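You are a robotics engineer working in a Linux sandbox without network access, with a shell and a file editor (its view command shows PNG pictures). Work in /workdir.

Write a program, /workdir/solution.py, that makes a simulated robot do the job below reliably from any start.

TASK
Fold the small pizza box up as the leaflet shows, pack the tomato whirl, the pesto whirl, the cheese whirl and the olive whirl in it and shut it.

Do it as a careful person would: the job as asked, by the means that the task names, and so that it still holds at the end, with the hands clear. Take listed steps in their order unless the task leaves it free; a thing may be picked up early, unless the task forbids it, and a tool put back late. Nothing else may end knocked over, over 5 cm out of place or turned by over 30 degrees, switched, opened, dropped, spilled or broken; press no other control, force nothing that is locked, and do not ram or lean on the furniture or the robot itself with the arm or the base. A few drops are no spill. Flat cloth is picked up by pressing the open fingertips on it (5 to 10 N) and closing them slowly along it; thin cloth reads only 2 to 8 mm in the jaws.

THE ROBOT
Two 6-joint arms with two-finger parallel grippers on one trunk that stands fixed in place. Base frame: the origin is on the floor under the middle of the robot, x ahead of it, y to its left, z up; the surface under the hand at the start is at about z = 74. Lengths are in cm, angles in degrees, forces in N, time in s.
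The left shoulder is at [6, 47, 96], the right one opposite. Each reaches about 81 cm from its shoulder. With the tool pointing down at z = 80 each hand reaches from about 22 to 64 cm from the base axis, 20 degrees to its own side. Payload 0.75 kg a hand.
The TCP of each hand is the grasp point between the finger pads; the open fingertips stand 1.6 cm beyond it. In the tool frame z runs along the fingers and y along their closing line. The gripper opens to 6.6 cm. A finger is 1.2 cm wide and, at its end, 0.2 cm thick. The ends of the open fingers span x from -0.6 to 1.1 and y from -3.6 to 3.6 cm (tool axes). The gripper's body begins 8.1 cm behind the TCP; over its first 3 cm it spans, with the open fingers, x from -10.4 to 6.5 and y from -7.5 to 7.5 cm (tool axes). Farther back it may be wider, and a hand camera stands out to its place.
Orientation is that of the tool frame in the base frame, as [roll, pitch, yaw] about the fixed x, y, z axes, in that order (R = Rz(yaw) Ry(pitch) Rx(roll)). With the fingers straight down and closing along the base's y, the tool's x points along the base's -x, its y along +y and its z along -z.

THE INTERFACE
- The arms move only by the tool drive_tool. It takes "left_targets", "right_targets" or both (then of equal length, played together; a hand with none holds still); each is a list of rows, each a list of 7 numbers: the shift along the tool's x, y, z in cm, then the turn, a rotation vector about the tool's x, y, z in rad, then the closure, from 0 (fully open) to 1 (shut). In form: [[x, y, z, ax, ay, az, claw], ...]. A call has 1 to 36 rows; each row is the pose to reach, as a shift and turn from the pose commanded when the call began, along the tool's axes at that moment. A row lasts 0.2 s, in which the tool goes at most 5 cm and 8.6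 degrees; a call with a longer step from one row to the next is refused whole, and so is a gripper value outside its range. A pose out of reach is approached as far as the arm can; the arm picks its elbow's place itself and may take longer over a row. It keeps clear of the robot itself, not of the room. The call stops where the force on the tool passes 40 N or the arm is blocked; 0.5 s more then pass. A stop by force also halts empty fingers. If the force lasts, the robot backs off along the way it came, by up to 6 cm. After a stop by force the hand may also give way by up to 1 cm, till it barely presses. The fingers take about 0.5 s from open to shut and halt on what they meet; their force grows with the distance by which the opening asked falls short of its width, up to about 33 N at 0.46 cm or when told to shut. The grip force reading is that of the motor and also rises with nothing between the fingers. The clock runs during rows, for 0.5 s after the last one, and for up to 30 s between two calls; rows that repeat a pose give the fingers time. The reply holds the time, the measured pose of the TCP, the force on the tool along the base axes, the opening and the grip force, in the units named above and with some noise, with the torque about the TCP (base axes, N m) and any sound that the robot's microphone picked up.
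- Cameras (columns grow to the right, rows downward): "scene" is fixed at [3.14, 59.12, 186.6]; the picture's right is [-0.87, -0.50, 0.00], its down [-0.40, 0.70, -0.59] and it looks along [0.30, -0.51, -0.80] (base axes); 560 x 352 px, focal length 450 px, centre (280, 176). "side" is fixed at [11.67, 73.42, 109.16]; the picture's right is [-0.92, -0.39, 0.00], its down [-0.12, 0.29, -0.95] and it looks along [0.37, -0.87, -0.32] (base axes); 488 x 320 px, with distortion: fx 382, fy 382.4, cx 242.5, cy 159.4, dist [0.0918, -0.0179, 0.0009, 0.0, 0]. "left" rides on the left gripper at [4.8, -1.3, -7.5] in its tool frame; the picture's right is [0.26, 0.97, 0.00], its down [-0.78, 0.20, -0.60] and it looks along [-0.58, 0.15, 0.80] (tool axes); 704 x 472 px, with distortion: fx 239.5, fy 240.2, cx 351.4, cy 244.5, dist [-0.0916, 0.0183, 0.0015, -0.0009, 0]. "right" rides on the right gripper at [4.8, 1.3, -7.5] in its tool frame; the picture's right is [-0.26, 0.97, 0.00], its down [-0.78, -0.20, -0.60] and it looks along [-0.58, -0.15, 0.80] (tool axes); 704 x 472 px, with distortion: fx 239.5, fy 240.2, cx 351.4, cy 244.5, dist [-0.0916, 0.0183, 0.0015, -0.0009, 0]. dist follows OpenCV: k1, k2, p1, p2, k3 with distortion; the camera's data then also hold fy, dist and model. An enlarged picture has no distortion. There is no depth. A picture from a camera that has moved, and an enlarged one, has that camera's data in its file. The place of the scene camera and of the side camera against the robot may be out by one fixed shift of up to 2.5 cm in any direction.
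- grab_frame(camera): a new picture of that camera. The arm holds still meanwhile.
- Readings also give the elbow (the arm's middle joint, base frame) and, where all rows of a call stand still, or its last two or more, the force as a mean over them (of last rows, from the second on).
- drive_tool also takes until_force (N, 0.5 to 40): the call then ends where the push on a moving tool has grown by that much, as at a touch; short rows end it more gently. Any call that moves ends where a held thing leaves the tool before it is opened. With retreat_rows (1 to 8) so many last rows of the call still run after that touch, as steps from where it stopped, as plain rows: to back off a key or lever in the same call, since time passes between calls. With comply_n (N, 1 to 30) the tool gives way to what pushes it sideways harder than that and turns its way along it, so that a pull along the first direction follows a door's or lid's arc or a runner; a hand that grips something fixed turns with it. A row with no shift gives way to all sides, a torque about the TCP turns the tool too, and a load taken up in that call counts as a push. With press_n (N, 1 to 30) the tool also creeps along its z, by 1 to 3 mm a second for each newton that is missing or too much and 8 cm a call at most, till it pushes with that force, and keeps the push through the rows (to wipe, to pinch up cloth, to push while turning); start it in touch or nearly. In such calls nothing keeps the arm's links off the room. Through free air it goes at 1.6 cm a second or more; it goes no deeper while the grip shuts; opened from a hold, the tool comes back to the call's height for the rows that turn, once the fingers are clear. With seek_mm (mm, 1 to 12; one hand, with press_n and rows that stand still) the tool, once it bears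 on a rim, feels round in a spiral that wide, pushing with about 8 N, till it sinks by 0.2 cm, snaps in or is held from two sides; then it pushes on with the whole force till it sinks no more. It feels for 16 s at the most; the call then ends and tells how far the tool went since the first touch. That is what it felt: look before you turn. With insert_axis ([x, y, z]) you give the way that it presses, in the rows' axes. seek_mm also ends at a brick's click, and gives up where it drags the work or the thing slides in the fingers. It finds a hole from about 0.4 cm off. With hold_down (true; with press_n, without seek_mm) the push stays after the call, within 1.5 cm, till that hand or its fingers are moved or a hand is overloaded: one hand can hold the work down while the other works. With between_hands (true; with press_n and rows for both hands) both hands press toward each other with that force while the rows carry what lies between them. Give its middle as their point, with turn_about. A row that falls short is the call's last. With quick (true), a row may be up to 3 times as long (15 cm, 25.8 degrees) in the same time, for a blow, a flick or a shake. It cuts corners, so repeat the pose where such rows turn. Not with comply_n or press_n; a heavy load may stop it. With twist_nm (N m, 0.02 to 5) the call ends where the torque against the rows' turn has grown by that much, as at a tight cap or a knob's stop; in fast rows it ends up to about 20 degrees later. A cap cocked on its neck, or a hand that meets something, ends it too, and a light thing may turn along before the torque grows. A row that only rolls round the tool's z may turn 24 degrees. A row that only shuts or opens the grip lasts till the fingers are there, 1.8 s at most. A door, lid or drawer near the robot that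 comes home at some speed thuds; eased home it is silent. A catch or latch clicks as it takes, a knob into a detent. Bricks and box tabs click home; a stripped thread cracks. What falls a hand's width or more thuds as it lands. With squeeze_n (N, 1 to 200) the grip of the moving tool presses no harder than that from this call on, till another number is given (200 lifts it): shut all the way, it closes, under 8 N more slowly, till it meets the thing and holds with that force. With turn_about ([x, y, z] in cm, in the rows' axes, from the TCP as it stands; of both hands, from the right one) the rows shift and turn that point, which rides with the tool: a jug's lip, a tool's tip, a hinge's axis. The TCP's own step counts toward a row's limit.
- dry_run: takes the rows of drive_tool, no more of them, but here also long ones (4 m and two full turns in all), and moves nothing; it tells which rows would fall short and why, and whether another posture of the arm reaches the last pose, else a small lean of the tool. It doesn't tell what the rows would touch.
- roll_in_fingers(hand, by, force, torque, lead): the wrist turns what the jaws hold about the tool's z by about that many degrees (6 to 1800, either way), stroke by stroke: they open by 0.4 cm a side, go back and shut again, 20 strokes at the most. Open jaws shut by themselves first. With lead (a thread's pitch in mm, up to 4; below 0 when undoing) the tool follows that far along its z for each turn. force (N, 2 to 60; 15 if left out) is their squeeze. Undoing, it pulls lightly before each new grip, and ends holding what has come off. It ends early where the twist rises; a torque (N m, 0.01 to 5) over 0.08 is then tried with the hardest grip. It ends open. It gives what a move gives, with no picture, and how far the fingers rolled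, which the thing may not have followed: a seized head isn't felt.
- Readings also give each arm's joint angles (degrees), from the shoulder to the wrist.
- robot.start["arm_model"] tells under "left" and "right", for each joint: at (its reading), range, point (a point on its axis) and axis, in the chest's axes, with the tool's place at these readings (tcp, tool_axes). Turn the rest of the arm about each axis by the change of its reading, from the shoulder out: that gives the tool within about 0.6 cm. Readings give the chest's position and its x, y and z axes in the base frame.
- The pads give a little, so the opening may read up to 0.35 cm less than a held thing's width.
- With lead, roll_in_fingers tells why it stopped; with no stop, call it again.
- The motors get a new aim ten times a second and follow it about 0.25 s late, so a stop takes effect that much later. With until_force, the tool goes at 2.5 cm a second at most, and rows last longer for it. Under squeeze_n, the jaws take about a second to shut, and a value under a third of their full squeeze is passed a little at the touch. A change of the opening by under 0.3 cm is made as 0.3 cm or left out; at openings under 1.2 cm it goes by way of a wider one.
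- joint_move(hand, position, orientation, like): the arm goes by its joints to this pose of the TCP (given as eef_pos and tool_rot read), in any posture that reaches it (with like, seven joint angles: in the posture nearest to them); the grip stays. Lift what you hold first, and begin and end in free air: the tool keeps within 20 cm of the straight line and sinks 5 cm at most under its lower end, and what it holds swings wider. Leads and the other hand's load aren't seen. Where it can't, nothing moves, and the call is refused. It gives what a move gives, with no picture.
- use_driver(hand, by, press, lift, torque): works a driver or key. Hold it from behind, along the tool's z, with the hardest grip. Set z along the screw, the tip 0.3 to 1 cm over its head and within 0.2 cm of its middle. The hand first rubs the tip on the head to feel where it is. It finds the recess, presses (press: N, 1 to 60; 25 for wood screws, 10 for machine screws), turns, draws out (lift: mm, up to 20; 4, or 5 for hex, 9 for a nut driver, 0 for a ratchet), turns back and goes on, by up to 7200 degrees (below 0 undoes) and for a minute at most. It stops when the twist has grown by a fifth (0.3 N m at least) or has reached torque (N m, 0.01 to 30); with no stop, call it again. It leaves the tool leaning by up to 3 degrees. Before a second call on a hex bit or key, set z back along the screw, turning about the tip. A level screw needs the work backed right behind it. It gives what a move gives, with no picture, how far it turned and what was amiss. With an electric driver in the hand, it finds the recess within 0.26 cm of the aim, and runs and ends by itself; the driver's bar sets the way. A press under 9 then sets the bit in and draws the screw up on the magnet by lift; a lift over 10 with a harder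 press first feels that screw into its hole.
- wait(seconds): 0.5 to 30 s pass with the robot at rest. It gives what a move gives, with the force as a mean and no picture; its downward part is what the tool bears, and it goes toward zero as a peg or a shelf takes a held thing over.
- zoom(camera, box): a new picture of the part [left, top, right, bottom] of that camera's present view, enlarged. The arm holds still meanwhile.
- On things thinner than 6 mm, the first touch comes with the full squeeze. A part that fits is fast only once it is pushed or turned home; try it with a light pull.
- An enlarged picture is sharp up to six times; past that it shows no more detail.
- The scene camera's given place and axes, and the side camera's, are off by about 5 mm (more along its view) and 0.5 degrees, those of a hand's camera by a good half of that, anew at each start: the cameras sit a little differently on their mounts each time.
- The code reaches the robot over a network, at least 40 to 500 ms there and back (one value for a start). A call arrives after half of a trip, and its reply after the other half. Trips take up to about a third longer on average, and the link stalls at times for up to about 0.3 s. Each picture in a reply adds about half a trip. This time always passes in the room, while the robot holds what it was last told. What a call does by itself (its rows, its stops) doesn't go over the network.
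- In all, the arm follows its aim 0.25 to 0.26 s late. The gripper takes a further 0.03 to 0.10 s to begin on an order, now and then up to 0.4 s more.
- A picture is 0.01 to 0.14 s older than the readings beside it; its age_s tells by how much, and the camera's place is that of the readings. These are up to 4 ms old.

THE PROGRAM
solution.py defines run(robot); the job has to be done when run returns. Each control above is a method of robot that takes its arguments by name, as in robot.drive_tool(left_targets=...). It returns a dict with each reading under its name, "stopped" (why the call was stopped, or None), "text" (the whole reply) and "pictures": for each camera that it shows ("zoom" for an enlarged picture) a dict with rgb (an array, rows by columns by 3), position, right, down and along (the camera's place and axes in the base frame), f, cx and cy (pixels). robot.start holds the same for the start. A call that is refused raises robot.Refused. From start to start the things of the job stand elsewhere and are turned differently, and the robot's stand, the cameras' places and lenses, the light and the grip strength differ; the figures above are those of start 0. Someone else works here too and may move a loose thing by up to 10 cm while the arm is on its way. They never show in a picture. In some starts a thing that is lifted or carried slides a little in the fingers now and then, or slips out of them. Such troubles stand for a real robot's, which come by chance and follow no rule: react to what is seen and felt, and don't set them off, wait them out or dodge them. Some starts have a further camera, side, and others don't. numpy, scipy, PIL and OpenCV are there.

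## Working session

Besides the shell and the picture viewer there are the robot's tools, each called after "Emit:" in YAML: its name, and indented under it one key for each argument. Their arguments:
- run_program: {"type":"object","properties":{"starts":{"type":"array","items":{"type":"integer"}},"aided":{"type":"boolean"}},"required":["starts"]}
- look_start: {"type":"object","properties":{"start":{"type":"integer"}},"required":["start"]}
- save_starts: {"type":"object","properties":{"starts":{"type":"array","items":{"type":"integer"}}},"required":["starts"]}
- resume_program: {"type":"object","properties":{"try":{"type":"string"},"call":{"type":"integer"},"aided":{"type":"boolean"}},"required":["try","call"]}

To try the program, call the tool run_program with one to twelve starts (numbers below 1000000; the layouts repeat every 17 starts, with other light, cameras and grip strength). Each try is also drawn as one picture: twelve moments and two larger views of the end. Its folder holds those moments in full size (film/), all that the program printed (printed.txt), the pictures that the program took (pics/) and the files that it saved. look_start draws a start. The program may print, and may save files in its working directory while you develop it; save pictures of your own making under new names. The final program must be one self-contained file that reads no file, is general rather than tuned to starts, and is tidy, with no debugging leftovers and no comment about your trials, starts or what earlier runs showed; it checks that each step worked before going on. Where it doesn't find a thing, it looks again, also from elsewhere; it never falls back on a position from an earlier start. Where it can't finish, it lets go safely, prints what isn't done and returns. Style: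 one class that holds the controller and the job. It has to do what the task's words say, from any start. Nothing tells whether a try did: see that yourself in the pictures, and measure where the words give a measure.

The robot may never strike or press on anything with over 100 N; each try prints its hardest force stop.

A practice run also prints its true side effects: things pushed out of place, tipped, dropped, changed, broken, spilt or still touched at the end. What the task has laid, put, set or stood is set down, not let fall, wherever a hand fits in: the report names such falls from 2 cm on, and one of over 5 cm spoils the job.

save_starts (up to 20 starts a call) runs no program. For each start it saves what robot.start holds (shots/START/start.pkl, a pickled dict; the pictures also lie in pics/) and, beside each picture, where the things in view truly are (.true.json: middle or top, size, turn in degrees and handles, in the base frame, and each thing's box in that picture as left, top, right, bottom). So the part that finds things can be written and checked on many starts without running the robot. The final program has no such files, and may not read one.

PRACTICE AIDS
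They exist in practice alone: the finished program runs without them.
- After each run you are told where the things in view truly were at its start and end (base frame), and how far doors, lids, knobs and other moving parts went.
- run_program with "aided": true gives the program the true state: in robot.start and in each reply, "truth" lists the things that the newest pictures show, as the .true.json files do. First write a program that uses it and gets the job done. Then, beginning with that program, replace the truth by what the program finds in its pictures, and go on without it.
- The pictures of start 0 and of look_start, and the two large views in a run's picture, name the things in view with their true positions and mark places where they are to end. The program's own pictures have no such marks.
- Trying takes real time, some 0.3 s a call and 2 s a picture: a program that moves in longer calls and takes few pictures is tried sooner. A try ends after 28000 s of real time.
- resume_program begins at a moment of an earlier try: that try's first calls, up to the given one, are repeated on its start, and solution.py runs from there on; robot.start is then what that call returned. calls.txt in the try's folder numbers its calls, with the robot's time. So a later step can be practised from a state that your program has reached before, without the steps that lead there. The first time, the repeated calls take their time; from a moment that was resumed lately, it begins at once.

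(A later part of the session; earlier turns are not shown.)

View /workdir/runs/096_start100/film.png

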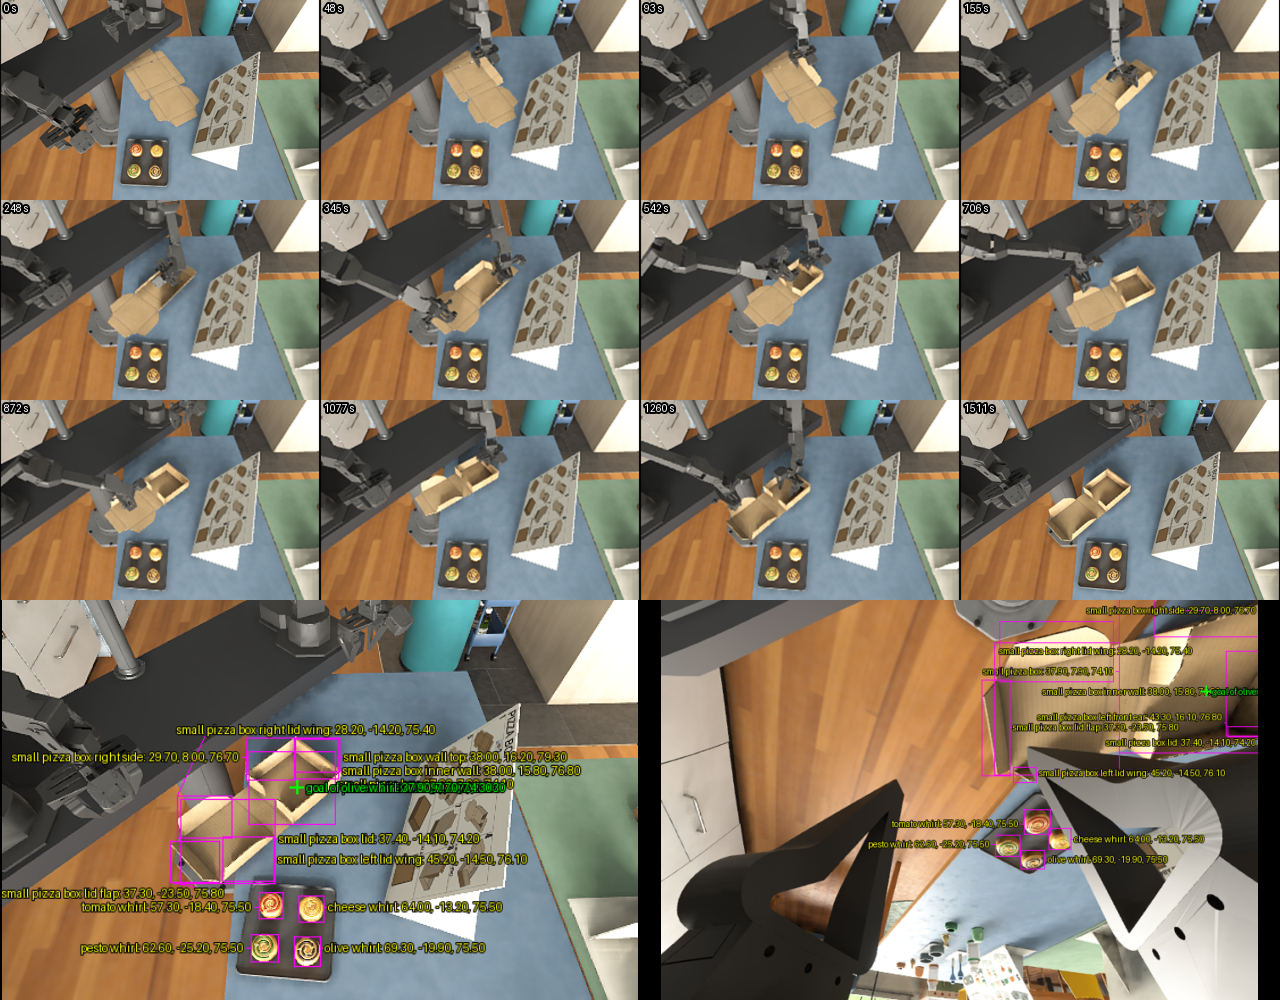

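```bash
cd /workdir; ./go 0 99; sed -n 280,700p p4_job.py
```

```text
        name, rest = f"{side} {end} ear", 0.6 * (target - 12)
        flip = min((1, -1), key=lambda flip: self.strain(
            "left", [self.fork(side, end, flip, angle, 0) for angle in (0, 50, 100, 150)]))
        self.expect(name, self.angle(name), 7)
        for _ in range(4):
            self.hover("left", lambda: self.fork(side, end, flip, self.angle(name), OPEN, 8))
            first, wall = self.angle(name), self.angle(f"{side} side")
            if first > 72:
                return
            self.settle("left", self.fork(side, end, flip, first, 4, 4.5, wall))
            self.go("left", self.fork(side, end, flip, first, 4, 0, wall), self.fork(side, end, flip, first, 0.6), step=1, hold=3)
            self.go("left", *[self.fork(side, end, flip, angle, 0.6) for angle in np.linspace(first, target, 18)], hold=2)
            self.go("left", *[self.fork(side, end, flip, angle, 0.6) for angle in np.linspace(target, rest, 8)],
                    self.fork(side, end, flip, rest, 2.5), self.goal(rest=2), self.fork(side, end, flip, rest, 2.5, 8))
            self.expect(name, rest - 6, 15)
            self.disturb(0.3, 1, 3)
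        raise Stuck(f"the {name} doesn't stay in")

    def fold_ears(self, end):
        forks = [self.fork(side, end, 1, angle, 0) for side in SIDES for angle in (0, 70, 150)]
        self.arrange((38, 17), left=forks, right=[self.pinning("right", 24, press=1)])
        self.pin("right", 24)
        for side in SIDES:
            self.fold_ear(side, end, 152 if end == "front" else 156)
        self.lift("right")

    def round_corner(self, side, angle, flip, height=3.2):
        """One fingertip outside the side wall and the other behind its back ear, with the ear at this angle."""
        sign, sine, cosine = SIDES[side], np.sin(np.radians(angle)), np.cos(np.radians(angle))
        room = np.interp(angle, (60, 80, 105, 170), (1.1, 1.0, 0.25, 0.15))
        anvil = self.spot(sign * (8.15 + room), np.interp(angle, (60, 150), (6.6, 4.2)), height)
        pusher = self.spot(sign * (8.15 - 4.1 * sine + room * cosine), 8.33 + 4.1 * cosine + room * sine, height)
        across = flip * self.unit(pusher - anvil)
        return self.goal((anvil + pusher) / 2, np.c_[np.cross(UP, across), across, -UP],
                         min(np.linalg.norm(pusher - anvil), OPEN))

    def square_ear(self, side):
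        """Squeeze a back ear flat against its side wall, so that it stays square."""
        name = f"{side} back ear"
        for pinches in range(4):
            self.arrange((38, 18), left=[self.round_corner(side, angle, 1) for angle in (65, 170)])
            flip = min((1, -1), key=lambda flip: self.strain("left", [self.round_corner(side, angle, flip) for angle in (65, 170)]))
            self.hover("left", lambda: self.round_corner(side, 62, flip, 12))
            if pinches and self.angle(name) > 90 - 4 * pinches:
                return
            first = np.clip(self.angle(name) - 15, 55, 70)
            self.settle("left", self.round_corner(side, first, flip, 6.5))
            self.go("left", self.round_corner(side, first, flip), step=1)
            goals = [self.round_corner(side, angle, flip) for angle in np.linspace(first, 178, 16)]
            self.move("left", *goals, hold=2)
            self.go("left", *goals[::-2], goals[0], self.round_corner(side, first, flip, 12))
            self.expect(name, 90, 8)
            self.disturb(2, 4)
        raise Stuck(f"the {name} doesn't stay square")

    def square_ears(self):
        for side in SIDES:
            self.square_ear(side)

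    # ------------------------------------------------------------------ the front wall

    def outer_tip(self, inside, height, roll, width=OPEN, push=(0, 0), rest=0):
        """The left hand astride the front crease, placed by its outer fingertip, which pushes inward and down."""
        goal = self.jaws(self.job("left", "front", (0, -8.65), 1), inside + width * np.cos(np.radians(roll)), roll, width,
                         height - width * np.sin(np.radians(roll)), rest=rest)
        goal.finger, goal.push = width / 2, self.way(0, push[0], -push[1])
        return goal

    def astride(self, inner, outer, press=0.0, rest=0):
        """The left hand with its two fingertips at these places, each given as (inside the front crease, height)."""
        inward, up = np.subtract(inner, outer)
        goal = self.outer_tip(*outer, -np.degrees(np.arctan2(up, inward)), np.hypot(inward, up), (0, press), rest)
        goal.finger = 0
        return goal

    def on_strip(self, reach, *angles):
        """A place on the outside of the inner wall, as (inside the front crease, height), at these angles."""
        point, turn = self.placed("inner", (0, -14.5 - reach), zip(STRIP, angles))
        return self.in_box(point - CARD / 2 * turn[:, 2])[1:] + [8.65, 0]

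    def look_at_strip(self, shapes):
        self.hover("left", lambda: self.outer_tip(-7, 12, -25), shapes)

    def curl_strip(self):
        """Lift the flat strip's edge off the table with a fingertip that bears hard on it."""
        self.settle("left", self.outer_tip(-11.7, 1.2, -6))
        self.go("left", self.outer_tip(-11.7, 0, -6, push=(0, 6), rest=1), self.outer_tip(-10.85, 0, -6, push=(14, 5), rest=1), step=0.4)
        goals = []
        for angle in np.radians(np.linspace(5, 46, 7)):
            slant = max(angle - 0.25, 0)
            goals.append(self.outer_tip(-5.5 - 5.35 * np.cos(angle), 5.35 * np.sin(angle), -6,
                                        push=(15 * np.cos(slant), 15 * np.sin(slant))))
        self.move("left", *goals, step=0.7)
        self.go("left", self.outer_tip(-11.7, 4.5, -6), self.outer_tip(-11.7, 8, -6))

    def raise_strip(self):
        """Take the strip's raised edge up on the outer finger's pad."""
        inside, height = self.on_strip(5)
        low = max(height - 1.5, 0.35 * height)
        self.settle("left", self.outer_tip(inside - 1.2, height + 1, -10))
        path = [(inside - 1.2, low), (inside + 0.7, low), (-9.7, 1.6), (-9.2, 2.8), (-8.1, 4.9), (-6.4, 6.8), (-4.2, 8.2),
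                (-1.8, 8.9), (0.5, 8.9)]
        self.move("left", *[self.outer_tip(*point, -10) for point in path], step=0.6)
        self.go("left", self.outer_tip(-4, 9.5, -10), self.outer_tip(-8, 10, -10), self.outer_tip(-9, 14, -10))

    def push_front(self):
        """Push the front wall upright once, so that it stays half raised."""
        def behind_wall(angle, clear=0.0):
            sine, cosine = np.sin(np.radians(angle)), np.cos(np.radians(angle))
            return self.outer_tip(-4 * cosine - CARD / 2 * sine - clear, 4 * sine, -25)

        first = self.angle("front")
        self.settle("left", self.outer_tip(*(self.on_strip(5) + [-2, 1]), -25))
        self.go("left", behind_wall(first, 2.5), step=1.5)
        self.move("left", *[behind_wall(angle) for angle in np.linspace(first, 92, 5)], step=0.6, hold=2)
        self.go("left", behind_wall(60), behind_wall(45, 1), self.outer_tip(-7, 12, -25), step=1.5)

    def stand_front(self):
        """Work the strip up off the table in stages while the right hand holds the base down."""
        poses = [self.outer_tip(-11.7, 0, -6), self.outer_tip(0.5, 8.9, -10), self.outer_tip(0, 4, -25)]
        self.arrange((38, 16), left=poses, right=[self.pinning("right", 4.5)])
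        self.look_at_strip(SHAPES)
        self.pin("right", 4.5)
        curled = False
        for _ in range(10):
            if self.angle("front") > 30:
                return self.lift("right")
            if self.angle("front") > 17:
                self.push_front()
            elif curled or self.on_strip(5)[1] > 1:
                self.raise_strip()
                curled = False
            else:
                self.curl_strip()
                curled = True
            self.disturb(0.3, 1, 2)
            self.look_at_strip(SHAPES[:5])
        raise Stuck("the front wall doesn't come up")

    def on_back_ears(self, height, gap, press=0.0):
        """The right hand leant far over, with the flanks of its fingers across both back ears."""
        frame = self.pointing(self.yaw - 90, 60, self.yaw - 90)
        along = 8.33 + 4.3 * np.cos(np.radians(np.clip(self.angle("left back ear", "right back ear") / 2, 70, 92)))
        return self.goal(self.spot(0, along, height) - frame @ [1.7, 0, -5.3], frame, gap, -press * UP)

    def hold_sides(self):
        """Keep both side walls upright, and the box in its place, by pressing the back ears down."""
        self.hover("right", lambda: self.on_back_ears(13, OPEN))
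        self.settle("right", self.on_back_ears(7.2, OPEN))
        for height, gap, press in ((5.8, OPEN, 2), (5.7, OPEN, 10), (5.4, 5.6, 13), (5.1, 4.7, 15), (4.9, 4.0, 15)):
            if not self.move("right", self.on_back_ears(height, gap, press), step=0.4, hold=2):
                self.go("right", self.goal(push=-11 * UP), hold=2)
                break
        for side in SIDES:
            self.expect(f"{side} side", 90, 3)
            self.expect(f"{side} front ear", self.angle(f"{side} front ear") + 5, 5)
        self.disturb(0.3, 1)

    def rolling(self, reach, front, top, inner, clear=0.0, press=0.0):
        """One fingertip on the outside of the inner wall and the other behind the front wall, at these angles."""
        upper = self.on_strip(reach, front, top, inner) - [clear, 0]
        height = min(3.6 * np.sin(np.radians(front)), upper[1])
        inside = min(-height / np.tan(np.radians(front)) - 0.2, upper[0] - 0.47 * (upper[1] - height))
        return self.astride(upper, (inside, height), press)

    def roll_strip(self):
        """Push the strip over the ears with one finger while the other props the front wall."""
        now = [self.angle(name) for name in STRIP]
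        start = self.rolling(1.6, *now, 2)
        before = start.tip - 2.5 * start.frame[:, 2]
        self.settle("left", self.goal(before + 5 * UP, start.frame, start.gap), 1)
        self.settle("left", self.goal(before, start.frame, start.gap))
        stages = ((1.6, (0, 0, 0), 0), (1.6, (55, 25, 25), 0), (1.5, (75, 35, 30), 0), (1.4, (88, 45, 30), 1),
                  (1.3, (90, 62, 35), 3), (1.3, (90, 80, 40), 5), (1.3, (90, 97, 45), 7), (2.4, (90, 94, 50), 4),
                  (3.4, (90, 92, 54), 3))
        path = [self.rolling(reach, *np.maximum(angles, now), 0, press) for reach, angles, press in stages]
        self.go("left", start, *path[:5], step=0.6, turn=3)
        self.go("right", self.on_back_ears(5.6, 4.6), self.on_back_ears(7.5, 6), self.on_back_ears(13, OPEN), step=0.8)
        for goal in (*path[5:], self.astride((2.9, 1), (-0.9, 1.7), 3)):
            self.go("left", goal, step=0.6, turn=3)

    def pinch_wall(self):
        """Close the jaws on the inner wall, little by little, while they turn upright."""
        job = self.job("left", "front", (0, -8.65), 1)
        for inside, roll in zip(np.linspace(2.6, 0.8, 7), np.linspace(11, 0, 7)):
            height = 1 + 0.1 * (2.6 - inside)
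            width = (inside + 0.15) * np.cos(np.radians(roll)) + (5.25 - height) * np.sin(np.radians(roll))
            self.go("left", self.jaws(job, inside, roll, width, height, 3, width - 0.3), hold=2, squeeze_n=20)

    def stroke_wall(self):
        """Squeeze the inner wall till its tabs are over their slots, stroke it down and let go."""
        self.go("left", self.goal(gap=0), hold=4, squeeze_n=30)
        self.go("left", self.goal(gap=0), hold=2, squeeze_n=8)
        if self.opening("left") < 1.3:
            self.move("left", self.jaws(self.job("left", "front", (0, -8.65), 1), 0.8, 0, 0.9, 0.8, 13, 0), hold=3)
        self.arms["left"].gap = self.opening("left")
        self.go("left", self.astride((1.8, 1.2), (-1, 1.2)), self.astride((2.3, 1.5), (-4.3, 1.5), rest=2),
                self.astride((2.3, 10), (-4.3, 10)), step=1.5, squeeze_n=200)
        self.disturb(1, 3, 2)
        self.hover("left", lambda: self.on_top(12), SHAPES[4:])

    def on_top(self, height, press=0.0):
        """The left hand's open fingertips on the top of the front wall."""
        return self.goal(self.spot(0, -8.1, height), self.pointing(self.facing("left")), OPEN, -press * UP)

    def seat_tabs(self):
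        """Press on the rolled wall till both tabs have clicked into their slots."""
        for most in (20, 24, 26):
            if self.angle("front") < 75:
                break
            self.travel("left", self.on_top(6.5), 0.2)
            self.move("left", self.on_top(5.6), self.on_top(5.4, most / 2), self.on_top(5.4, most), step=0.4, hold=4)
            self.lift("left", 7)
            self.look("left", SHAPES[4:])
            if self.clicks >= 2 or self.angle("front") < 75:
                return self.angle("front") > 75
            self.settle("left", self.astride((2.3, 6.5), (-1.5, 6.5)))
            self.go("left", self.astride((2.3, 1.1), (-1.5, 1.1)), step=1)
            self.stroke_wall()
        return False

    def roll_front(self):
        """Roll the strip over the front ears and press its tabs home."""
        if min(self.angle(f"{side} back ear") for side in SIDES) < 72:
            self.fold_ears("back")
        poses = [self.rolling(2.5, 42, 30, 13), self.astride((2.9, 1), (-0.9, 1.7)), self.on_top(5)]
        self.arrange((38, 17), left=poses, right=[self.on_back_ears(5, OPEN)])
        self.look_at_strip(SHAPES[3:])
        if self.angle("front") < 75:
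            self.hold_sides()
            self.look("left")
            self.clicks = 0
            self.roll_strip()
            self.pinch_wall()
            self.stroke_wall()
        if not self.seat_tabs():
            raise Stuck("the tabs aren't in their slots")
        for name in (*STRIP, "left side", "right side", "left front ear", "right front ear"):
            self.expect(name, 90, 1)
        self.disturb(0.3, 1)

    # ------------------------------------------------------------------ the back wall and the lid

    def by_wing(self, back, gap, above=0.0):
        """The right hand's jaws on the outer corner of the right wing, with the back wall this far up."""
        point = self.placed("right wing", (10.6, 26.3), {"back": back, "lid": 0, "right wing": 90})[0]
        return self.goal(point + above * UP, self.pointing(self.facing("right")), gap)

    def raise_lid(self):
        """Lift the lid by a wing, far enough to get behind it afterwards."""
        first = self.angle("back")
        self.settle("right", self.by_wing(first, 3.5, 3))
        self.go("right", self.by_wing(first, 3.5), step=1)
        self.go("right", self.goal(gap=0), hold=4, squeeze_n=10)
        self.move("right", *[self.by_wing(back, 0) for back in np.linspace(first, 65, 13)], step=1.5, hold=1)
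        self.go("right", *[self.by_wing(back, 0) for back in np.linspace(65, 25, 6)], self.by_wing(25, 3),
                self.goal(rest=2), self.by_wing(25, 3, 7), squeeze_n=200)
        self.expect("back", 19, 10)

    def on_lid(self, reach, back, lid, clear=0.0):
        """A place on the outside of the lid, as y and z in the box frame, at these angles."""
        point, turn = self.placed("lid", (0, 13.75 + reach), {"back": back, "lid": lid})
        return self.in_box(point - (CARD / 2 + clear) * turn[:, 2])[1:]

    def behind(self, y, z, lean, width=None):
        """The right hand's open jaws behind the lid, one above the other, placed by the upper fingertip."""
        width = np.clip(z - 4, 1.5, OPEN) if width is None else width
        return self.jaws(self.job("right", "back", (0, 8.65), -1), 8.65 - y, -lean, width, z)

    def under(self, back, lid, clear=0.0):
        """The right hand's upper finger under the lid's far edge, at these angles."""
        slant = np.radians(max(60, back + lid))
        return self.behind(*(self.on_lid(16.3, back, lid, clear) - 2.5 * np.array([np.cos(slant), np.sin(slant)])), 55)

    def push_lid(self):
        """Push the sloping lid up by its far edge till the back wall is upright."""
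        first, lid = self.angle("back"), self.angle("lid")
        y, z = self.on_lid(16.3, first, lid)
        self.travel("right", self.behind(y + 3, z + 4, 55), 0.2)
        self.go("right", self.behind(y + 2, z - 2, 55), self.under(first, lid, 1))
        self.go("right", *[self.under(back, lid) for back in np.linspace(first, 98, 11)], step=1.5, hold=1)

    def stand_back(self):
        """Crease the back wall, so that it stays half raised, while the left hand holds the base down."""
        self.find_whirls()
        poses = [self.by_wing(0, 0), self.by_wing(65, 0), self.behind(31.5, 3.5, 55), self.under(15, 0, 1), self.under(98, 0)]
        self.arrange((37, 9), left=[self.pinning("left", 2)], right=poses)
        self.pin("left", 2)
        for _ in range(3):
            self.hover("right", lambda: self.by_wing(self.angle("back"), OPEN, 8))
            if self.angle("back") > 12:
                break
            self.raise_lid()
            self.disturb(0.3, 1)
        else:
            raise Stuck("the lid doesn't come off the table")
        lid = self.angle("lid")
        self.push_lid()
        self.go("right", *[self.under(back, lid) for back in (85, 70, 55, 45, 30)], step=1.5)
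        tip = self.pose("right")[0]
        self.go("right", self.goal(tip + self.way(0, 5)), self.goal(tip + self.way(0, 6, 8)))
        self.lift("left")
        self.expect("back", 33, 8)
        self.expect("lid", lid, 4)
        self.disturb(0.3, 1)
        self.look("left")

    def over_hinge(self, lid, back_off=0.0):
        """The right hand with one fingertip on the lid and the other against the back wall."""
        y, z = self.on_lid(5.5, 90, lid)
        run, drop = 8.8 + back_off - y, z - 4.0
        return self.behind(y, z, np.degrees(np.arctan2(drop, run)), min(np.hypot(run, drop), OPEN))

    def lid_felt(self):
        """The lid's angle, were it against the right hand's fingertips with the back wall upright."""
        tip, frame = self.pose("right")
        tips = [self.in_box(tip + sign * self.opening("right") / 2 * frame[:, 1]) for sign in (1, -1)]
        return max([np.degrees(np.arctan2(8.65 - y, z - 5.25)) for _, y, z in tips if y < 7.5], default=0)

    def before(self, y, z, push=(0, 0), lean=48):
        """The left hand's open fingertips side by side, placed by their upper corners, pushing inward and down."""
        frame = self.pointing(self.yaw - 90, lean, self.yaw + 90)
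        return self.goal(self.spot(0, y, z) - 0.55 * frame[:, 0], frame, OPEN, self.way(0, push[0], -push[1]))

    def on_flap(self, lid, slant, clear=0.0, push=0.0):
        """The left hand on the flap, above the front wall, with the flap at this angle from straight up."""
        reach = min(self.on_lid(16.3, 90, lid)[1] - 6.9, 2.9)
        point, turn = self.placed("flap", (0, 30.05 + reach), {"back": 90, "lid": lid, "flap": slant - lid})
        return self.before(*self.in_box(point - (CARD / 2 + clear) * turn[:, 2])[1:], (push, 0))

    def look_at_lid(self, shapes=()):
        self.disturb(0.5, 2)
        self.travel("left", self.before(-12, 18, lean=60), 2)
        self.look("left", shapes)

    def push_back(self):
        """Push the back wall upright under a lid that is already creased."""
        def on_wall(back, clear=0.0):
            return self.behind(*(self.on_lid(-1.9, back, 0, clear) + [-0.4, 0.6]), 55, 0.7)

        first = self.angle("back")
        self.travel("right", on_wall(90, 8), 0.2)
        self.go("right", on_wall(first, 1.5), *[on_wall(back) for back in np.linspace(first, 90, 5)], step=0.7)

    def lower_lid(self):
        """Tip the lid over till its wings are in the box, while the left hand keeps the box from sliding."""
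        self.hover("left", lambda: self.before(-13, 12, lean=60))
        self.settle("left", self.before(-10.5, 4.3))
        self.go("left", self.before(-8.8, 4.3), step=0.7)
        if self.angle("back", "lid") < 75:
            self.push_lid()
            first = min(self.lid_felt(), 60)
            for reach, lid in ((11, 14), (9, 20), (7.5, 28), (6.3, 35), (5.5, 42)):
                lid = max(lid, first)
                self.go("right", self.behind(*self.on_lid(reach, 90, lid), min(52, 82 - lid), OPEN), step=1)
        else:
            self.push_back()
            first = np.clip(self.angle("lid"), 46, 64)
        for lid, back_off in ((46, 1.0), (52, 0.5), (58, 0.3), (64, 0.2), (70, 0.1)):
            if lid >= first - 3:
                self.go("right", self.over_hinge(lid, back_off), step=0.7, turn=3)
        self.go("left", self.before(-13, 4.3), self.before(-14, 12))

    def tuck_flap(self):
        """Push the flap behind the front wall with the left hand while the right one takes the lid down."""
        aim = 70
        for _ in range(5):
            self.expect("back", 89, 2.3)
            self.expect("lid", self.lid_felt(), 7)
            self.look_at_lid()
            first = self.angle("lid")
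            if abs(first - 67) < 3.5:
                break
            aim += np.clip(67 - first, -8, 8)
            self.go("right", self.over_hinge(aim), step=0.5)
        else:
            raise Stuck("the wings don't go into the box")
        slant = first + min(self.angle("flap") - 5, 50)
        self.settle("left", self.on_flap(first, slant, 2))
        self.go("left", *[self.on_flap(first, slant, 0, 4 * (slant > 160)) for slant in np.linspace(slant + 5, 184, 7)], step=0.7)
        for lid in np.linspace(first, 80, 6)[1:]:
            self.go("left", self.on_flap(lid, 183, 0, 4), step=0.5)
            self.go("right", self.over_hinge(aim + 1.25 * (lid - first)), step=0.5)
        self.go("left", self.before(-10, 7.5), self.before(-10, 11), step=1.5)
        self.move("right", self.over_hinge(aim + 88 - first), step=0.5)
        self.go("left", self.before(-5, 11), self.before(-5, 6.5), step=1)
        self.move("left", self.before(-5, 6.2, (0, 10)), hold=3)
        self.lift("left")
        self.go("right", self.over_hinge(65, 2))
        self.lift("right")

    def is_shut(self):
        return self.angle("back", "lid") > 174

    def shut(self):
        if not self.is_shut():
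            self.arrange((36, 7), left=[self.before(-8.8, 4.3), self.before(-5, 11)],
                         right=[self.under(33, 0), self.over_hinge(46), self.over_hinge(90)])
            self.lower_lid()
            self.tuck_flap()
            self.park("right")
            self.look_at_lid(LIDS)
        if not self.is_shut():
            raise Stuck("the lid has sprung open")
```

Emit:
run_program:
  starts: [100,110,111,112,113,114,115,116,117,134]
  aided: true

```text
start 100: the program ran to its end; ended at 1488 s after 752 calls; force stops 2, the hardest at 40 N; side effects: none; picture: runs/097_start100/film.png
truly, at the start (base frame, cm): small pizza box middle [31.0, 19.3, 74.1], turned -108.0 degrees; tomato whirl middle [56.8, -17.4, 75.5], turned -50.0 degrees; small pizza box inside top [31.1, 19.2, 74.3], turned -108.0 degrees; pesto whirl middle [62.4, -23.9, 75.5], turned 20.0 degrees; cheese whirl middle [63.4, -11.8, 75.5], turned 90.0 degrees; olive whirl middle [68.9, -18.4, 75.5], turned 160.0 degrees; small baking tray middle [62.9, -17.9, 74.5], turned -50.0 degrees; small pizza box right side middle [27.7, 9.1, 74.1], turned to -0.0 degrees (shut 90.0, open 0.0); small pizza box right back ear middle [38.3, 5.7, 74.1], turned to 0.0 degrees (shut 90.0, open 0.0); small pizza box right front ear middle [17.0, 12.6, 74.1], turned to -0.0 degrees (shut 90.0, open 0.0); small pizza box back wall middle [41.7, 15.8, 74.1], turned to -0.0 degrees (shut 90.0, open 0.0); small pizza box front wall middle [20.3, 22.7, 74.1], turned to -0.0 degrees (shut 90.0, open 0.0); small pizza box wall top middle [17.5, 23.6, 74.1], turned to -0.0 degrees (shut 90.0, open 0.0); small pizza box right lid wing middle [49.2, 3.2, 74.1], turned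 to 0.0 degrees (shut 90.0, open 0.0); small pizza box inner wall middle [14.8, 24.5, 74.1], turned to -0.0 degrees (shut 90.0, open 0.0); small pizza box left side middle [34.3, 29.5, 74.1], turned to -0.0 degrees (shut 90.0, open 0.0)
truly, at the end (base frame, cm): small pizza box middle [37.3, 8.5, 74.1], turned 179.0 degrees; tomato whirl middle [57.2, -18.3, 75.5], turned -51.0 degrees; small pizza box inside top [37.3, 8.3, 74.3], turned 179.0 degrees; pesto whirl middle [62.6, -25.0, 75.5], turned 19.0 degrees; cheese whirl middle [63.8, -12.9, 75.5], turned 89.0 degrees; olive whirl middle [69.2, -19.5, 75.5], turned 159.0 degrees; small pizza box lid flap middle [36.7, -22.8, 75.9], turned to 54.3 degrees (shut 90.0, open 0.0); small pizza box wall top middle [37.5, 16.8, 79.3], turned to 85.6 degrees (shut 90.0, open 0.0); small pizza box right lid wing middle [27.8, -13.6, 75.6], turned to 45.2 degrees (shut 90.0, open 0.0); small pizza box front wall middle [37.5, 17.1, 76.7], turned to 89.4 degrees (shut 90.0, open 0.0); small pizza box right front ear middle [32.2, 16.9, 76.8], turned to 89.6 degrees (shut 90.0, open 0.0); small pizza box inner wall middle [37.4, 16.4, 76.8], turned to 93.6 degrees (shut 90.0, open 0.0); small pizza box left front ear middle [42.7, 16.7, 76.8], turned to 89.6 degrees (shut 90.0, open 0.0); small pizza box lid middle [36.9, -13.5, 74.2], turned to -0.1 degrees (shut 90.0, open 0.0); small pizza box left lid wing middle [44.7, -13.9, 76.1], turned to 86.7 degrees (shut 90.0, open 0.0); small pizza box right side middle [29.1, 8.6, 76.7], turned to 88.9 degrees (shut 90.0, open 0.0)
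truly, parts that move: small pizza box right side turns from 90 (shut) to 0 (open) degrees: -0 at the start, -0 to 138.7 on the way, 88.9 at the end; small pizza box right back ear turns from 90 (shut) to 0 (open) degrees: 0 at the start, -7.6 to 172 on the way, 92.9 at the end; small pizza box right front ear turns from 90 (shut) to 0 (open) degrees: -0 at the start, -7.6 to 148.9 on the way, 89.6 at the end; small pizza box back wall turns from 90 (shut) to 0 (open) degrees: -0 at the start, -1.2 to 1.3 on the way, 0.1 at the end; small pizza box front wall turns from 90 (shut) to 0 (open) degrees: -0 at the start, -0 to 90.5 on the way, 89.4 at the end; small pizza box wall top turns from 90 (shut) to 0 (open) degrees: -0 at the start, -0.1 to 97.5 on the way, 85.6 at the end; small pizza box right lid wing turns from 90 (shut) to 0 (open) degrees: 0 at the start, 0 to 98.9 on the way, 45.2 at the end; small pizza box inner wall turns from 90 (shut) to 0 (open) degrees: -0 at the start, -0.1 to 107.2 on the way, 93.6 at the end

start 110: the program ran to its end; ended at 1556 s after 840 calls; force stops 3, the hardest at 40 N; side effects: none; picture: runs/097_start110/film.png
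truly, at the start (base frame, cm): small pizza box middle [43.1, 11.3, 74.1], turned 174.0 degrees; tomato whirl middle [32.3, -39.1, 75.5], turned -85.0 degrees; small pizza box inside top [43.1, 11.1, 74.3], turned 174.0 degrees; pesto whirl middle [33.0, -47.6, 75.5], turned -15.0 degrees; cheese whirl middle [40.8, -38.3, 75.5], turned 55.0 degrees; olive whirl middle [41.5, -46.9, 75.5], turned 125.0 degrees; small pizza box right back ear middle [31.2, 1.4, 74.1], turned to 0.0 degrees (shut 90.0, open 0.0); small pizza box right lid wing middle [31.0, -9.8, 74.1], turned to 0.0 degrees (shut 90.0, open 0.0); small pizza box back wall middle [41.9, 0.1, 74.1], turned to -0.0 degrees (shut 90.0, open 0.0); small pizza box right side middle [32.5, 12.5, 74.1], turned to -0.0 degrees (shut 90.0, open 0.0); small pizza box lid middle [40.7, -10.5, 74.1], turned to 0.0 degrees (shut 90.0, open 0.0); small pizza box lid flap middle [39.6, -20.7, 74.1], turned to 0.0 degrees (shut 90.0, open 0.0); small baking tray middle [36.9, -43.0, 74.5], turned -85.0 degrees; small pizza box left back ear middle [52.5, -1.0, 74.1], turned to 0.0 degrees (shut 90.0, open 0.0); small pizza box left lid wing middle [50.3, -11.9, 74.1], turned to 0.0 degrees (shut 90.0, open 0.0); small pizza box right front ear middle [33.7, 23.7, 74.1], turned to -0.0 degrees (shut 90.0, open 0.0)
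truly, at the end (base frame, cm): small pizza box middle [34.5, 6.6, 74.1], turned -178.0 degrees; tomato whirl middle [32.3, 4.2, 75.4], turned -87.0 degrees; small pizza box inside top [34.6, 6.4, 74.3], turned -178.0 degrees; pesto whirl middle [38.7, 4.2, 75.4], turned -13.0 degrees; cheese whirl middle [32.4, 10.3, 75.4], turned 59.0 degrees; olive whirl middle [39.1, 10.8, 75.4], turned 124.0 degrees; small pizza box wall top middle [34.3, 14.9, 79.3], turned to 86.1 degrees (shut 90.0, open 0.0); small baking tray middle [36.9, -43.0, 74.5], turned -85.0 degrees; small pizza box front wall middle [34.2, 15.3, 76.7], turned to 89.5 degrees (shut 90.0, open 0.0); small pizza box inner wall middle [34.3, 14.5, 76.8], turned to 93.1 degrees (shut 90.0, open 0.0); small pizza box left front ear middle [39.5, 15.1, 76.7], turned to 89.6 degrees (shut 90.0, open 0.0); small pizza box right front ear middle [29.0, 14.7, 76.7], turned to 89.6 degrees (shut 90.0, open 0.0); small pizza box lid flap middle [34.3, 14.1, 76.5], turned to 85.9 degrees (shut 90.0, open 0.0); small pizza box back wall middle [34.9, -2.1, 76.7], turned to 88.4 degrees (shut 90.0, open 0.0); small pizza box right back ear middle [29.5, -1.9, 76.7], turned to 89.5 degrees (shut 90.0, open 0.0); small pizza box left back ear middle [40.1, -1.6, 76.7], turned to 89.5 degrees (shut 90.0, open 0.0)
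truly, parts that move: small pizza box right back ear turns from 90 (shut) to 0 (open) degrees: 0 at the start, -4.6 to 172 on the way, 89.5 at the end; small pizza box right lid wing turns from 90 (shut) to 0 (open) degrees: 0 at the start, 0 to 171.5 on the way, 89.1 at the end; small pizza box back wall turns from 90 (shut) to 0 (open) degrees: -0 at the start, -0.7 to 90.6 on the way, 88.4 at the end; small pizza box right side turns from 90 (shut) to 0 (open) degrees: -0 at the start, -0 to 137.4 on the way, 89.6 at the end; small pizza box lid turns from 90 (shut) to 0 (open) degrees: 0 at the start, -0.1 to 94 on the way, 94 at the end; small pizza box lid flap turns from 90 (shut) to 0 (open) degrees: 0 at the start, 0 to 116.6 on the way, 85.9 at the end; small pizza box left back ear turns from 90 (shut) to 0 (open) degrees: 0 at the start, -12.7 to 172 on the way, 89.5 at the end; small pizza box left lid wing turns from 90 (shut) to 0 (open) degrees: 0 at the start, 0 to 172 on the way, 89.4 at the end

start 111: the program ran to its end; ended at 1451 s after 726 calls; force stops 2, the hardest at 40 N; side effects: none; picture: runs/097_start111/film.png
truly, at the start (base frame, cm): small pizza box middle [44.3, 6.6, 74.1], turned -179.0 degrees; tomato whirl middle [32.5, -37.8, 75.5], turned -96.0 degrees; small pizza box inside top [44.3, 6.4, 74.3], turned -179.0 degrees; pesto whirl middle [31.6, -46.3, 75.5], turned -26.0 degrees; cheese whirl middle [41.1, -38.7, 75.5], turned 44.0 degrees; olive whirl middle [40.2, -47.2, 75.5], turned 114.0 degrees; small pizza box right back ear middle [33.8, -4.8, 74.1], turned to 0.0 degrees (shut 90.0, open 0.0); small pizza box right side middle [33.5, 6.4, 74.1], turned to -0.0 degrees (shut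 90.0, open 0.0); small pizza box right lid wing middle [35.0, -15.9, 74.1], turned to 0.0 degrees (shut 90.0, open 0.0); small pizza box back wall middle [44.5, -4.6, 74.1], turned to -0.0 degrees (shut 90.0, open 0.0); small pizza box lid middle [44.7, -15.3, 74.1], turned to 0.0 degrees (shut 90.0, open 0.0); small pizza box right front ear middle [33.3, 17.6, 74.1], turned to -0.0 degrees (shut 90.0, open 0.0); small baking tray middle [36.3, -42.5, 74.5], turned -96.0 degrees; small pizza box left back ear middle [55.2, -4.4, 74.1], turned to 0.0 degrees (shut 90.0, open 0.0); small pizza box front wall middle [44.0, 17.8, 74.1], turned to -0.0 degrees (shut 90.0, open 0.0); small pizza box lid flap middle [44.9, -25.6, 74.1], turned to 0.0 degrees (shut 90.0, open 0.0)
truly, at the end (base frame, cm): small pizza box middle [35.2, 5.4, 74.1], turned -180.0 degrees; tomato whirl middle [33.3, 3.1, 75.4], turned -103.0 degrees; small pizza box inside top [35.2, 5.3, 74.3], turned -180.0 degrees; pesto whirl middle [39.3, 3.0, 75.4], turned -28.0 degrees; cheese whirl middle [33.0, 9.7, 75.4], turned 46.0 degrees; olive whirl middle [40.1, 10.0, 75.4], turned 113.0 degrees; small pizza box wall top middle [35.2, 13.8, 79.3], turned to 85.7 degrees (shut 90.0, open 0.0); small baking tray middle [36.3, -42.5, 74.5], turned -96.0 degrees; small pizza box front wall middle [35.2, 14.1, 76.7], turned to 89.5 degrees (shut 90.0, open 0.0); small pizza box inner wall middle [35.2, 13.4, 76.8], turned to 93.5 degrees (shut 90.0, open 0.0); small pizza box left front ear middle [40.4, 13.8, 76.7], turned to 89.6 degrees (shut 90.0, open 0.0); small pizza box right front ear middle [29.9, 13.8, 76.7], turned to 89.6 degrees (shut 90.0, open 0.0); small pizza box lid flap middle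 [35.2, 13.0, 76.6], turned to 86.2 degrees (shut 90.0, open 0.0); small pizza box back wall middle [35.3, -3.3, 76.7], turned to 88.2 degrees (shut 90.0, open 0.0); small pizza box right back ear middle [29.9, -2.7, 76.7], turned to 94.1 degrees (shut 90.0, open 0.0); small pizza box left back ear middle [40.6, -2.7, 76.7], turned to 94.3 degrees (shut 90.0, open 0.0)
truly, parts that move: small pizza box right back ear turns from 90 (shut) to 0 (open) degrees: 0 at the start, -2.9 to 172 on the way, 94.1 at the end; small pizza box right side turns from 90 (shut) to 0 (open) degrees: -0 at the start, -0 to 136.3 on the way, 89.7 at the end; small pizza box right lid wing turns from 90 (shut) to 0 (open) degrees: 0 at the start, 0 to 172 on the way, 89.8 at the end; small pizza box back wall turns from 90 (shut) to 0 (open) degrees: -0 at the start, -1.1 to 90.7 on the way, 88.2 at the end; small pizza box lid turns from 90 (shut) to 0 (open) degrees: 0 at the start, -0.1 to 93.7 on the way, 93.7 at the end; small pizza box right front ear turns from 90 (shut) to 0 (open) degrees: -0 at the start, -2.9 to 150.3 on the way, 89.6 at the end; small pizza box left back ear turns from 90 (shut) to 0 (open) degrees: 0 at the start, -18.2 to 172 on the way, 94.3 at the end; small pizza box front wall turns from 90 (shut) to 0 (open) degrees: -0 at the start, -0.1 to 90.5 on the way, 89.5 at the end

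start 112: the program ran to its end; ended at 1363 s after 735 calls; force stops 3, the hardest at 40 N; side effects: none; picture: runs/097_start112/film.png
truly, at the start (base frame, cm): small pizza box middle [35.1, 14.5, 74.1], turned -177.0 degrees; tomato whirl middle [45.2, -30.1, 75.5], turned -96.0 degrees; small pizza box inside top [35.2, 14.4, 74.3], turned -177.0 degrees; pesto whirl middle [44.3, -38.6, 75.5], turned -26.0 degrees; cheese whirl middle [53.8, -31.0, 75.5], turned 44.0 degrees; olive whirl middle [52.9, -39.5, 75.5], turned 114.0 degrees; small pizza box right back ear middle [25.1, 2.8, 74.1], turned to 0.0 degrees (shut 90.0, open 0.0); small pizza box back wall middle [35.7, 3.3, 74.1], turned to -0.0 degrees (shut 90.0, open 0.0); small pizza box right lid wing middle [26.7, -8.2, 74.1], turned to 0.0 degrees (shut 90.0, open 0.0); small pizza box lid middle [36.3, -7.4, 74.1], turned to 0.0 degrees (shut 90.0, open 0.0); small pizza box right side middle [24.4, 13.9, 74.1], turned to -0.0 degrees (shut 90.0, open 0.0); small pizza box left back ear middle [46.4, 3.9, 74.1], turned to 0.0 degrees (shut 90.0, open 0.0); small pizza box left lid wing middle [46.0, -7.2, 74.1], turned to 0.0 degrees (shut 90.0, open 0.0); small pizza box lid flap middle [36.9, -17.6, 74.1], turned to 0.0 degrees (shut 90.0, open 0.0); small pizza box left side middle [45.8, 15.1, 74.1], turned to -0.0 degrees (shut 90.0, open 0.0); small baking tray middle [49.1, -34.8, 74.5], turned -96.0 degrees
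truly, at the end (base frame, cm): small pizza box middle [34.5, 8.6, 74.1], turned -179.0 degrees; tomato whirl middle [32.7, 6.3, 75.4], turned -88.0 degrees; small pizza box inside top [34.5, 8.4, 74.3], turned -179.0 degrees; pesto whirl middle [39.1, 6.0, 75.4], turned -23.0 degrees; cheese whirl middle [32.7, 12.2, 75.4], turned 41.0 degrees; olive whirl middle [39.2, 12.6, 75.4], turned 119.0 degrees; small pizza box wall top middle [34.4, 17.0, 79.3], turned to 85.1 degrees (shut 90.0, open 0.0); small pizza box front wall middle [34.4, 17.3, 76.7], turned to 89.5 degrees (shut 90.0, open 0.0); small pizza box inner wall middle [34.4, 16.6, 76.8], turned to 94.1 degrees (shut 90.0, open 0.0); small pizza box right front ear middle [29.2, 16.9, 76.7], turned to 89.6 degrees (shut 90.0, open 0.0); small pizza box left front ear middle [39.7, 17.0, 76.7], turned to 89.6 degrees (shut 90.0, open 0.0); small pizza box lid flap middle [34.5, 16.2, 76.5], turned to 86.6 degrees (shut 90.0, open 0.0); small baking tray middle [49.1, -34.8, 74.5], turned -96.0 degrees; small pizza box lid middle [34.6, 8.0, 78.9], turned to 93.4 degrees (shut 90.0, open 0.0); small pizza box right side middle [26.4, 8.5, 76.7], turned to 89.6 degrees (shut 90.0, open 0.0); small pizza box right lid wing middle [26.9, 8.2, 76.9], turned to 90.1 degrees (shut 90.0, open 0.0)
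truly, parts that move: small pizza box right back ear turns from 90 (shut) to 0 (open) degrees: 0 at the start, -3.9 to 172 on the way, 91.3 at the end; small pizza box back wall turns from 90 (shut) to 0 (open) degrees: -0 at the start, -0.8 to 90.6 on the way, 88.9 at the end; small pizza box right lid wing turns from 90 (shut) to 0 (open) degrees: 0 at the start, 0 to 172 on the way, 90.1 at the end; small pizza box lid turns from 90 (shut) to 0 (open) degrees: 0 at the start, -1.1 to 93.4 on the way, 93.4 at the end; small pizza box right side turns from 90 (shut) to 0 (open) degrees: -0 at the start, -0 to 137 on the way, 89.6 at the end; small pizza box left back ear turns from 90 (shut) to 0 (open) degrees: 0 at the start, -23.4 to 172 on the way, 91.4 at the end; small pizza box left lid wing turns from 90 (shut) to 0 (open) degrees: 0 at the start, 0 to 172 on the way, 92.4 at the end; small pizza box lid flap turns from 90 (shut) to 0 (open) degrees: 0 at the start, 0 to 124.2 on the way, 86.6 at the end

start 113: the program ran to its end; ended at 1322 s after 697 calls; force stops 2, the hardest at 40 N; side effects: none; picture: runs/097_start113/film.png
truly, at the start (base frame, cm): small pizza box middle [49.6, 9.8, 74.1], turned 175.0 degrees; tomato whirl middle [29.5, -34.1, 75.5], turned -92.0 degrees; small pizza box inside top [49.5, 9.6, 74.3], turned 175.0 degrees; pesto whirl middle [29.2, -42.7, 75.5], turned -22.0 degrees; cheese whirl middle [38.1, -34.4, 75.5], turned 48.0 degrees; olive whirl middle [37.8, -43.0, 75.5], turned 118.0 degrees; small pizza box right back ear middle [38.0, -0.5, 74.1], turned to 0.0 degrees (shut 90.0, open 0.0); small pizza box right side middle [38.9, 10.7, 74.1], turned to -0.0 degrees (shut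 90.0, open 0.0); small pizza box right lid wing middle [38.0, -11.6, 74.1], turned to 0.0 degrees (shut 90.0, open 0.0); small baking tray middle [33.7, -38.5, 74.5], turned -92.0 degrees; small pizza box back wall middle [48.6, -1.4, 74.1], turned to -0.0 degrees (shut 90.0, open 0.0); small pizza box lid middle [47.7, -12.1, 74.1], turned to 0.0 degrees (shut 90.0, open 0.0); small pizza box right front ear middle [39.8, 21.9, 74.1], turned to -0.0 degrees (shut 90.0, open 0.0); small pizza box lid flap middle [46.9, -22.3, 74.1], turned to 0.0 degrees (shut 90.0, open 0.0); small pizza box front wall middle [50.5, 21.0, 74.1], turned to -0.0 degrees (shut 90.0, open 0.0); small pizza box left back ear middle [59.3, -2.3, 74.1], turned to 0.0 degrees (shut 90.0, open 0.0)
truly, at the end (base frame, cm): small pizza box middle [35.2, 6.0, 74.1], turned -180.0 degrees; tomato whirl middle [33.4, 3.8, 75.4], turned -46.0 degrees; small pizza box inside top [35.2, 5.9, 74.3], turned -180.0 degrees; pesto whirl middle [39.1, 3.5, 75.4], turned -20.0 degrees; cheese whirl middle [32.8, 9.8, 75.4], turned 5.0 degrees; olive whirl middle [39.2, 9.9, 75.4], turned 112.0 degrees; small baking tray middle [33.6, -38.5, 74.5], turned -92.0 degrees; small pizza box wall top middle [35.1, 14.4, 79.3], turned to 85.2 degrees (shut 90.0, open 0.0); small pizza box front wall middle [35.1, 14.7, 76.7], turned to 89.5 degrees (shut 90.0, open 0.0); small pizza box inner wall middle [35.1, 14.0, 76.8], turned to 94.0 degrees (shut 90.0, open 0.0); small pizza box right front ear middle [29.9, 14.3, 76.7], turned to 89.6 degrees (shut 90.0, open 0.0); small pizza box left front ear middle [40.3, 14.4, 76.7], turned to 89.6 degrees (shut 90.0, open 0.0); small pizza box lid flap middle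 [35.1, 13.6, 76.5], turned to 87.0 degrees (shut 90.0, open 0.0); small pizza box back wall middle [35.2, -2.7, 76.7], turned to 89.2 degrees (shut 90.0, open 0.0); small pizza box right back ear middle [29.9, -2.3, 76.7], turned to 90.4 degrees (shut 90.0, open 0.0); small pizza box left back ear middle [40.5, -2.2, 76.7], turned to 91.0 degrees (shut 90.0, open 0.0)
truly, parts that move: small pizza box right back ear turns from 90 (shut) to 0 (open) degrees: 0 at the start, -7.6 to 172 on the way, 90.4 at the end; small pizza box right side turns from 90 (shut) to 0 (open) degrees: -0 at the start, -0 to 138.8 on the way, 89.5 at the end; small pizza box right lid wing turns from 90 (shut) to 0 (open) degrees: 0 at the start, 0 to 166.1 on the way, 88 at the end; small pizza box back wall turns from 90 (shut) to 0 (open) degrees: -0 at the start, -0.4 to 90.5 on the way, 89.2 at the end; small pizza box lid turns from 90 (shut) to 0 (open) degrees: 0 at the start, -1.2 to 93 on the way, 93 at the end; small pizza box right front ear turns from 90 (shut) to 0 (open) degrees: -0 at the start, -7.7 to 150.4 on the way, 89.6 at the end; small pizza box lid flap turns from 90 (shut) to 0 (open) degrees: 0 at the start, 0 to 121.6 on the way, 87 at the end; small pizza box front wall turns from 90 (shut) to 0 (open) degrees: -0 at the start, -0 to 90.5 on the way, 89.5 at the end

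start 114: the program ran to its end; ended at 1544 s after 865 calls; force stops 0; side effects: none; picture: runs/097_start114/film.png
truly, at the start (base frame, cm): small pizza box middle [49.4, 20.4, 74.1], turned 172.0 degrees; tomato whirl middle [40.5, -30.3, 75.5], turned -88.0 degrees; small pizza box inside top [49.4, 20.2, 74.3], turned 172.0 degrees; pesto whirl middle [40.7, -38.9, 75.5], turned -18.0 degrees; cheese whirl middle [49.1, -30.0, 75.5], turned 52.0 degrees; olive whirl middle [49.3, -38.6, 75.5], turned 122.0 degrees; small pizza box right lid wing middle [36.6, -0.2, 74.1], turned to 0.0 degrees (shut 90.0, open 0.0); small pizza box right back ear middle [37.2, 10.9, 74.1], turned to 0.0 degrees (shut 90.0, open 0.0); small baking tray middle [44.9, -34.4, 74.5], turned -88.0 degrees; small pizza box lid middle [46.2, -1.3, 74.1], turned to 0.0 degrees (shut 90.0, open 0.0); small pizza box back wall middle [47.8, 9.2, 74.1], turned to -0.0 degrees (shut 90.0, open 0.0); small pizza box right side middle [38.8, 21.9, 74.1], turned to -0.0 degrees (shut 90.0, open 0.0); small pizza box lid flap middle [44.7, -11.5, 74.1], turned to 0.0 degrees (shut 90.0, open 0.0); small pizza box left lid wing middle [55.7, -3.1, 74.1], turned to 0.0 degrees (shut 90.0, open 0.0); small pizza box left back ear middle [58.4, 7.7, 74.1], turned to 0.0 degrees (shut 90.0, open 0.0); small pizza box left side middle [60.0, 18.8, 74.1], turned to -0.0 degrees (shut 90.0, open 0.0)
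truly, at the end (base frame, cm): small pizza box middle [39.1, 9.4, 74.1], turned -180.0 degrees; tomato whirl middle [36.8, 7.3, 75.4], turned -42.0 degrees; small pizza box inside top [39.1, 9.2, 74.3], turned -180.0 degrees; pesto whirl middle [43.8, 7.4, 75.4], turned -20.0 degrees; cheese whirl middle [37.7, 12.9, 75.4], turned 71.0 degrees; olive whirl middle [43.7, 14.0, 75.4], turned 126.0 degrees; small pizza box wall top middle [39.1, 17.7, 79.3], turned to 84.0 degrees (shut 90.0, open 0.0); small pizza box right front ear middle [33.9, 17.7, 76.7], turned to 89.6 degrees (shut 90.0, open 0.0); small pizza box front wall middle [39.1, 18.1, 76.7], turned to 89.5 degrees (shut 90.0, open 0.0); small pizza box inner wall middle [39.1, 17.4, 76.8], turned to 95.1 degrees (shut 90.0, open 0.0); small baking tray middle [44.9, -34.2, 74.5], turned -88.0 degrees; small pizza box lid flap middle [39.1, 16.9, 76.5], turned to 85.5 degrees (shut 90.0, open 0.0); small pizza box left front ear middle [44.4, 17.7, 76.7], turned to 89.6 degrees (shut 90.0, open 0.0); small pizza box lid middle [39.1, 8.7, 78.9], turned to 94.3 degrees (shut 90.0, open 0.0); small pizza box right side middle [31.0, 9.4, 76.7], turned to 89.6 degrees (shut 90.0, open 0.0); small pizza box right lid wing middle [31.4, 8.9, 76.9], turned to 89.5 degrees (shut 90.0, open 0.0)
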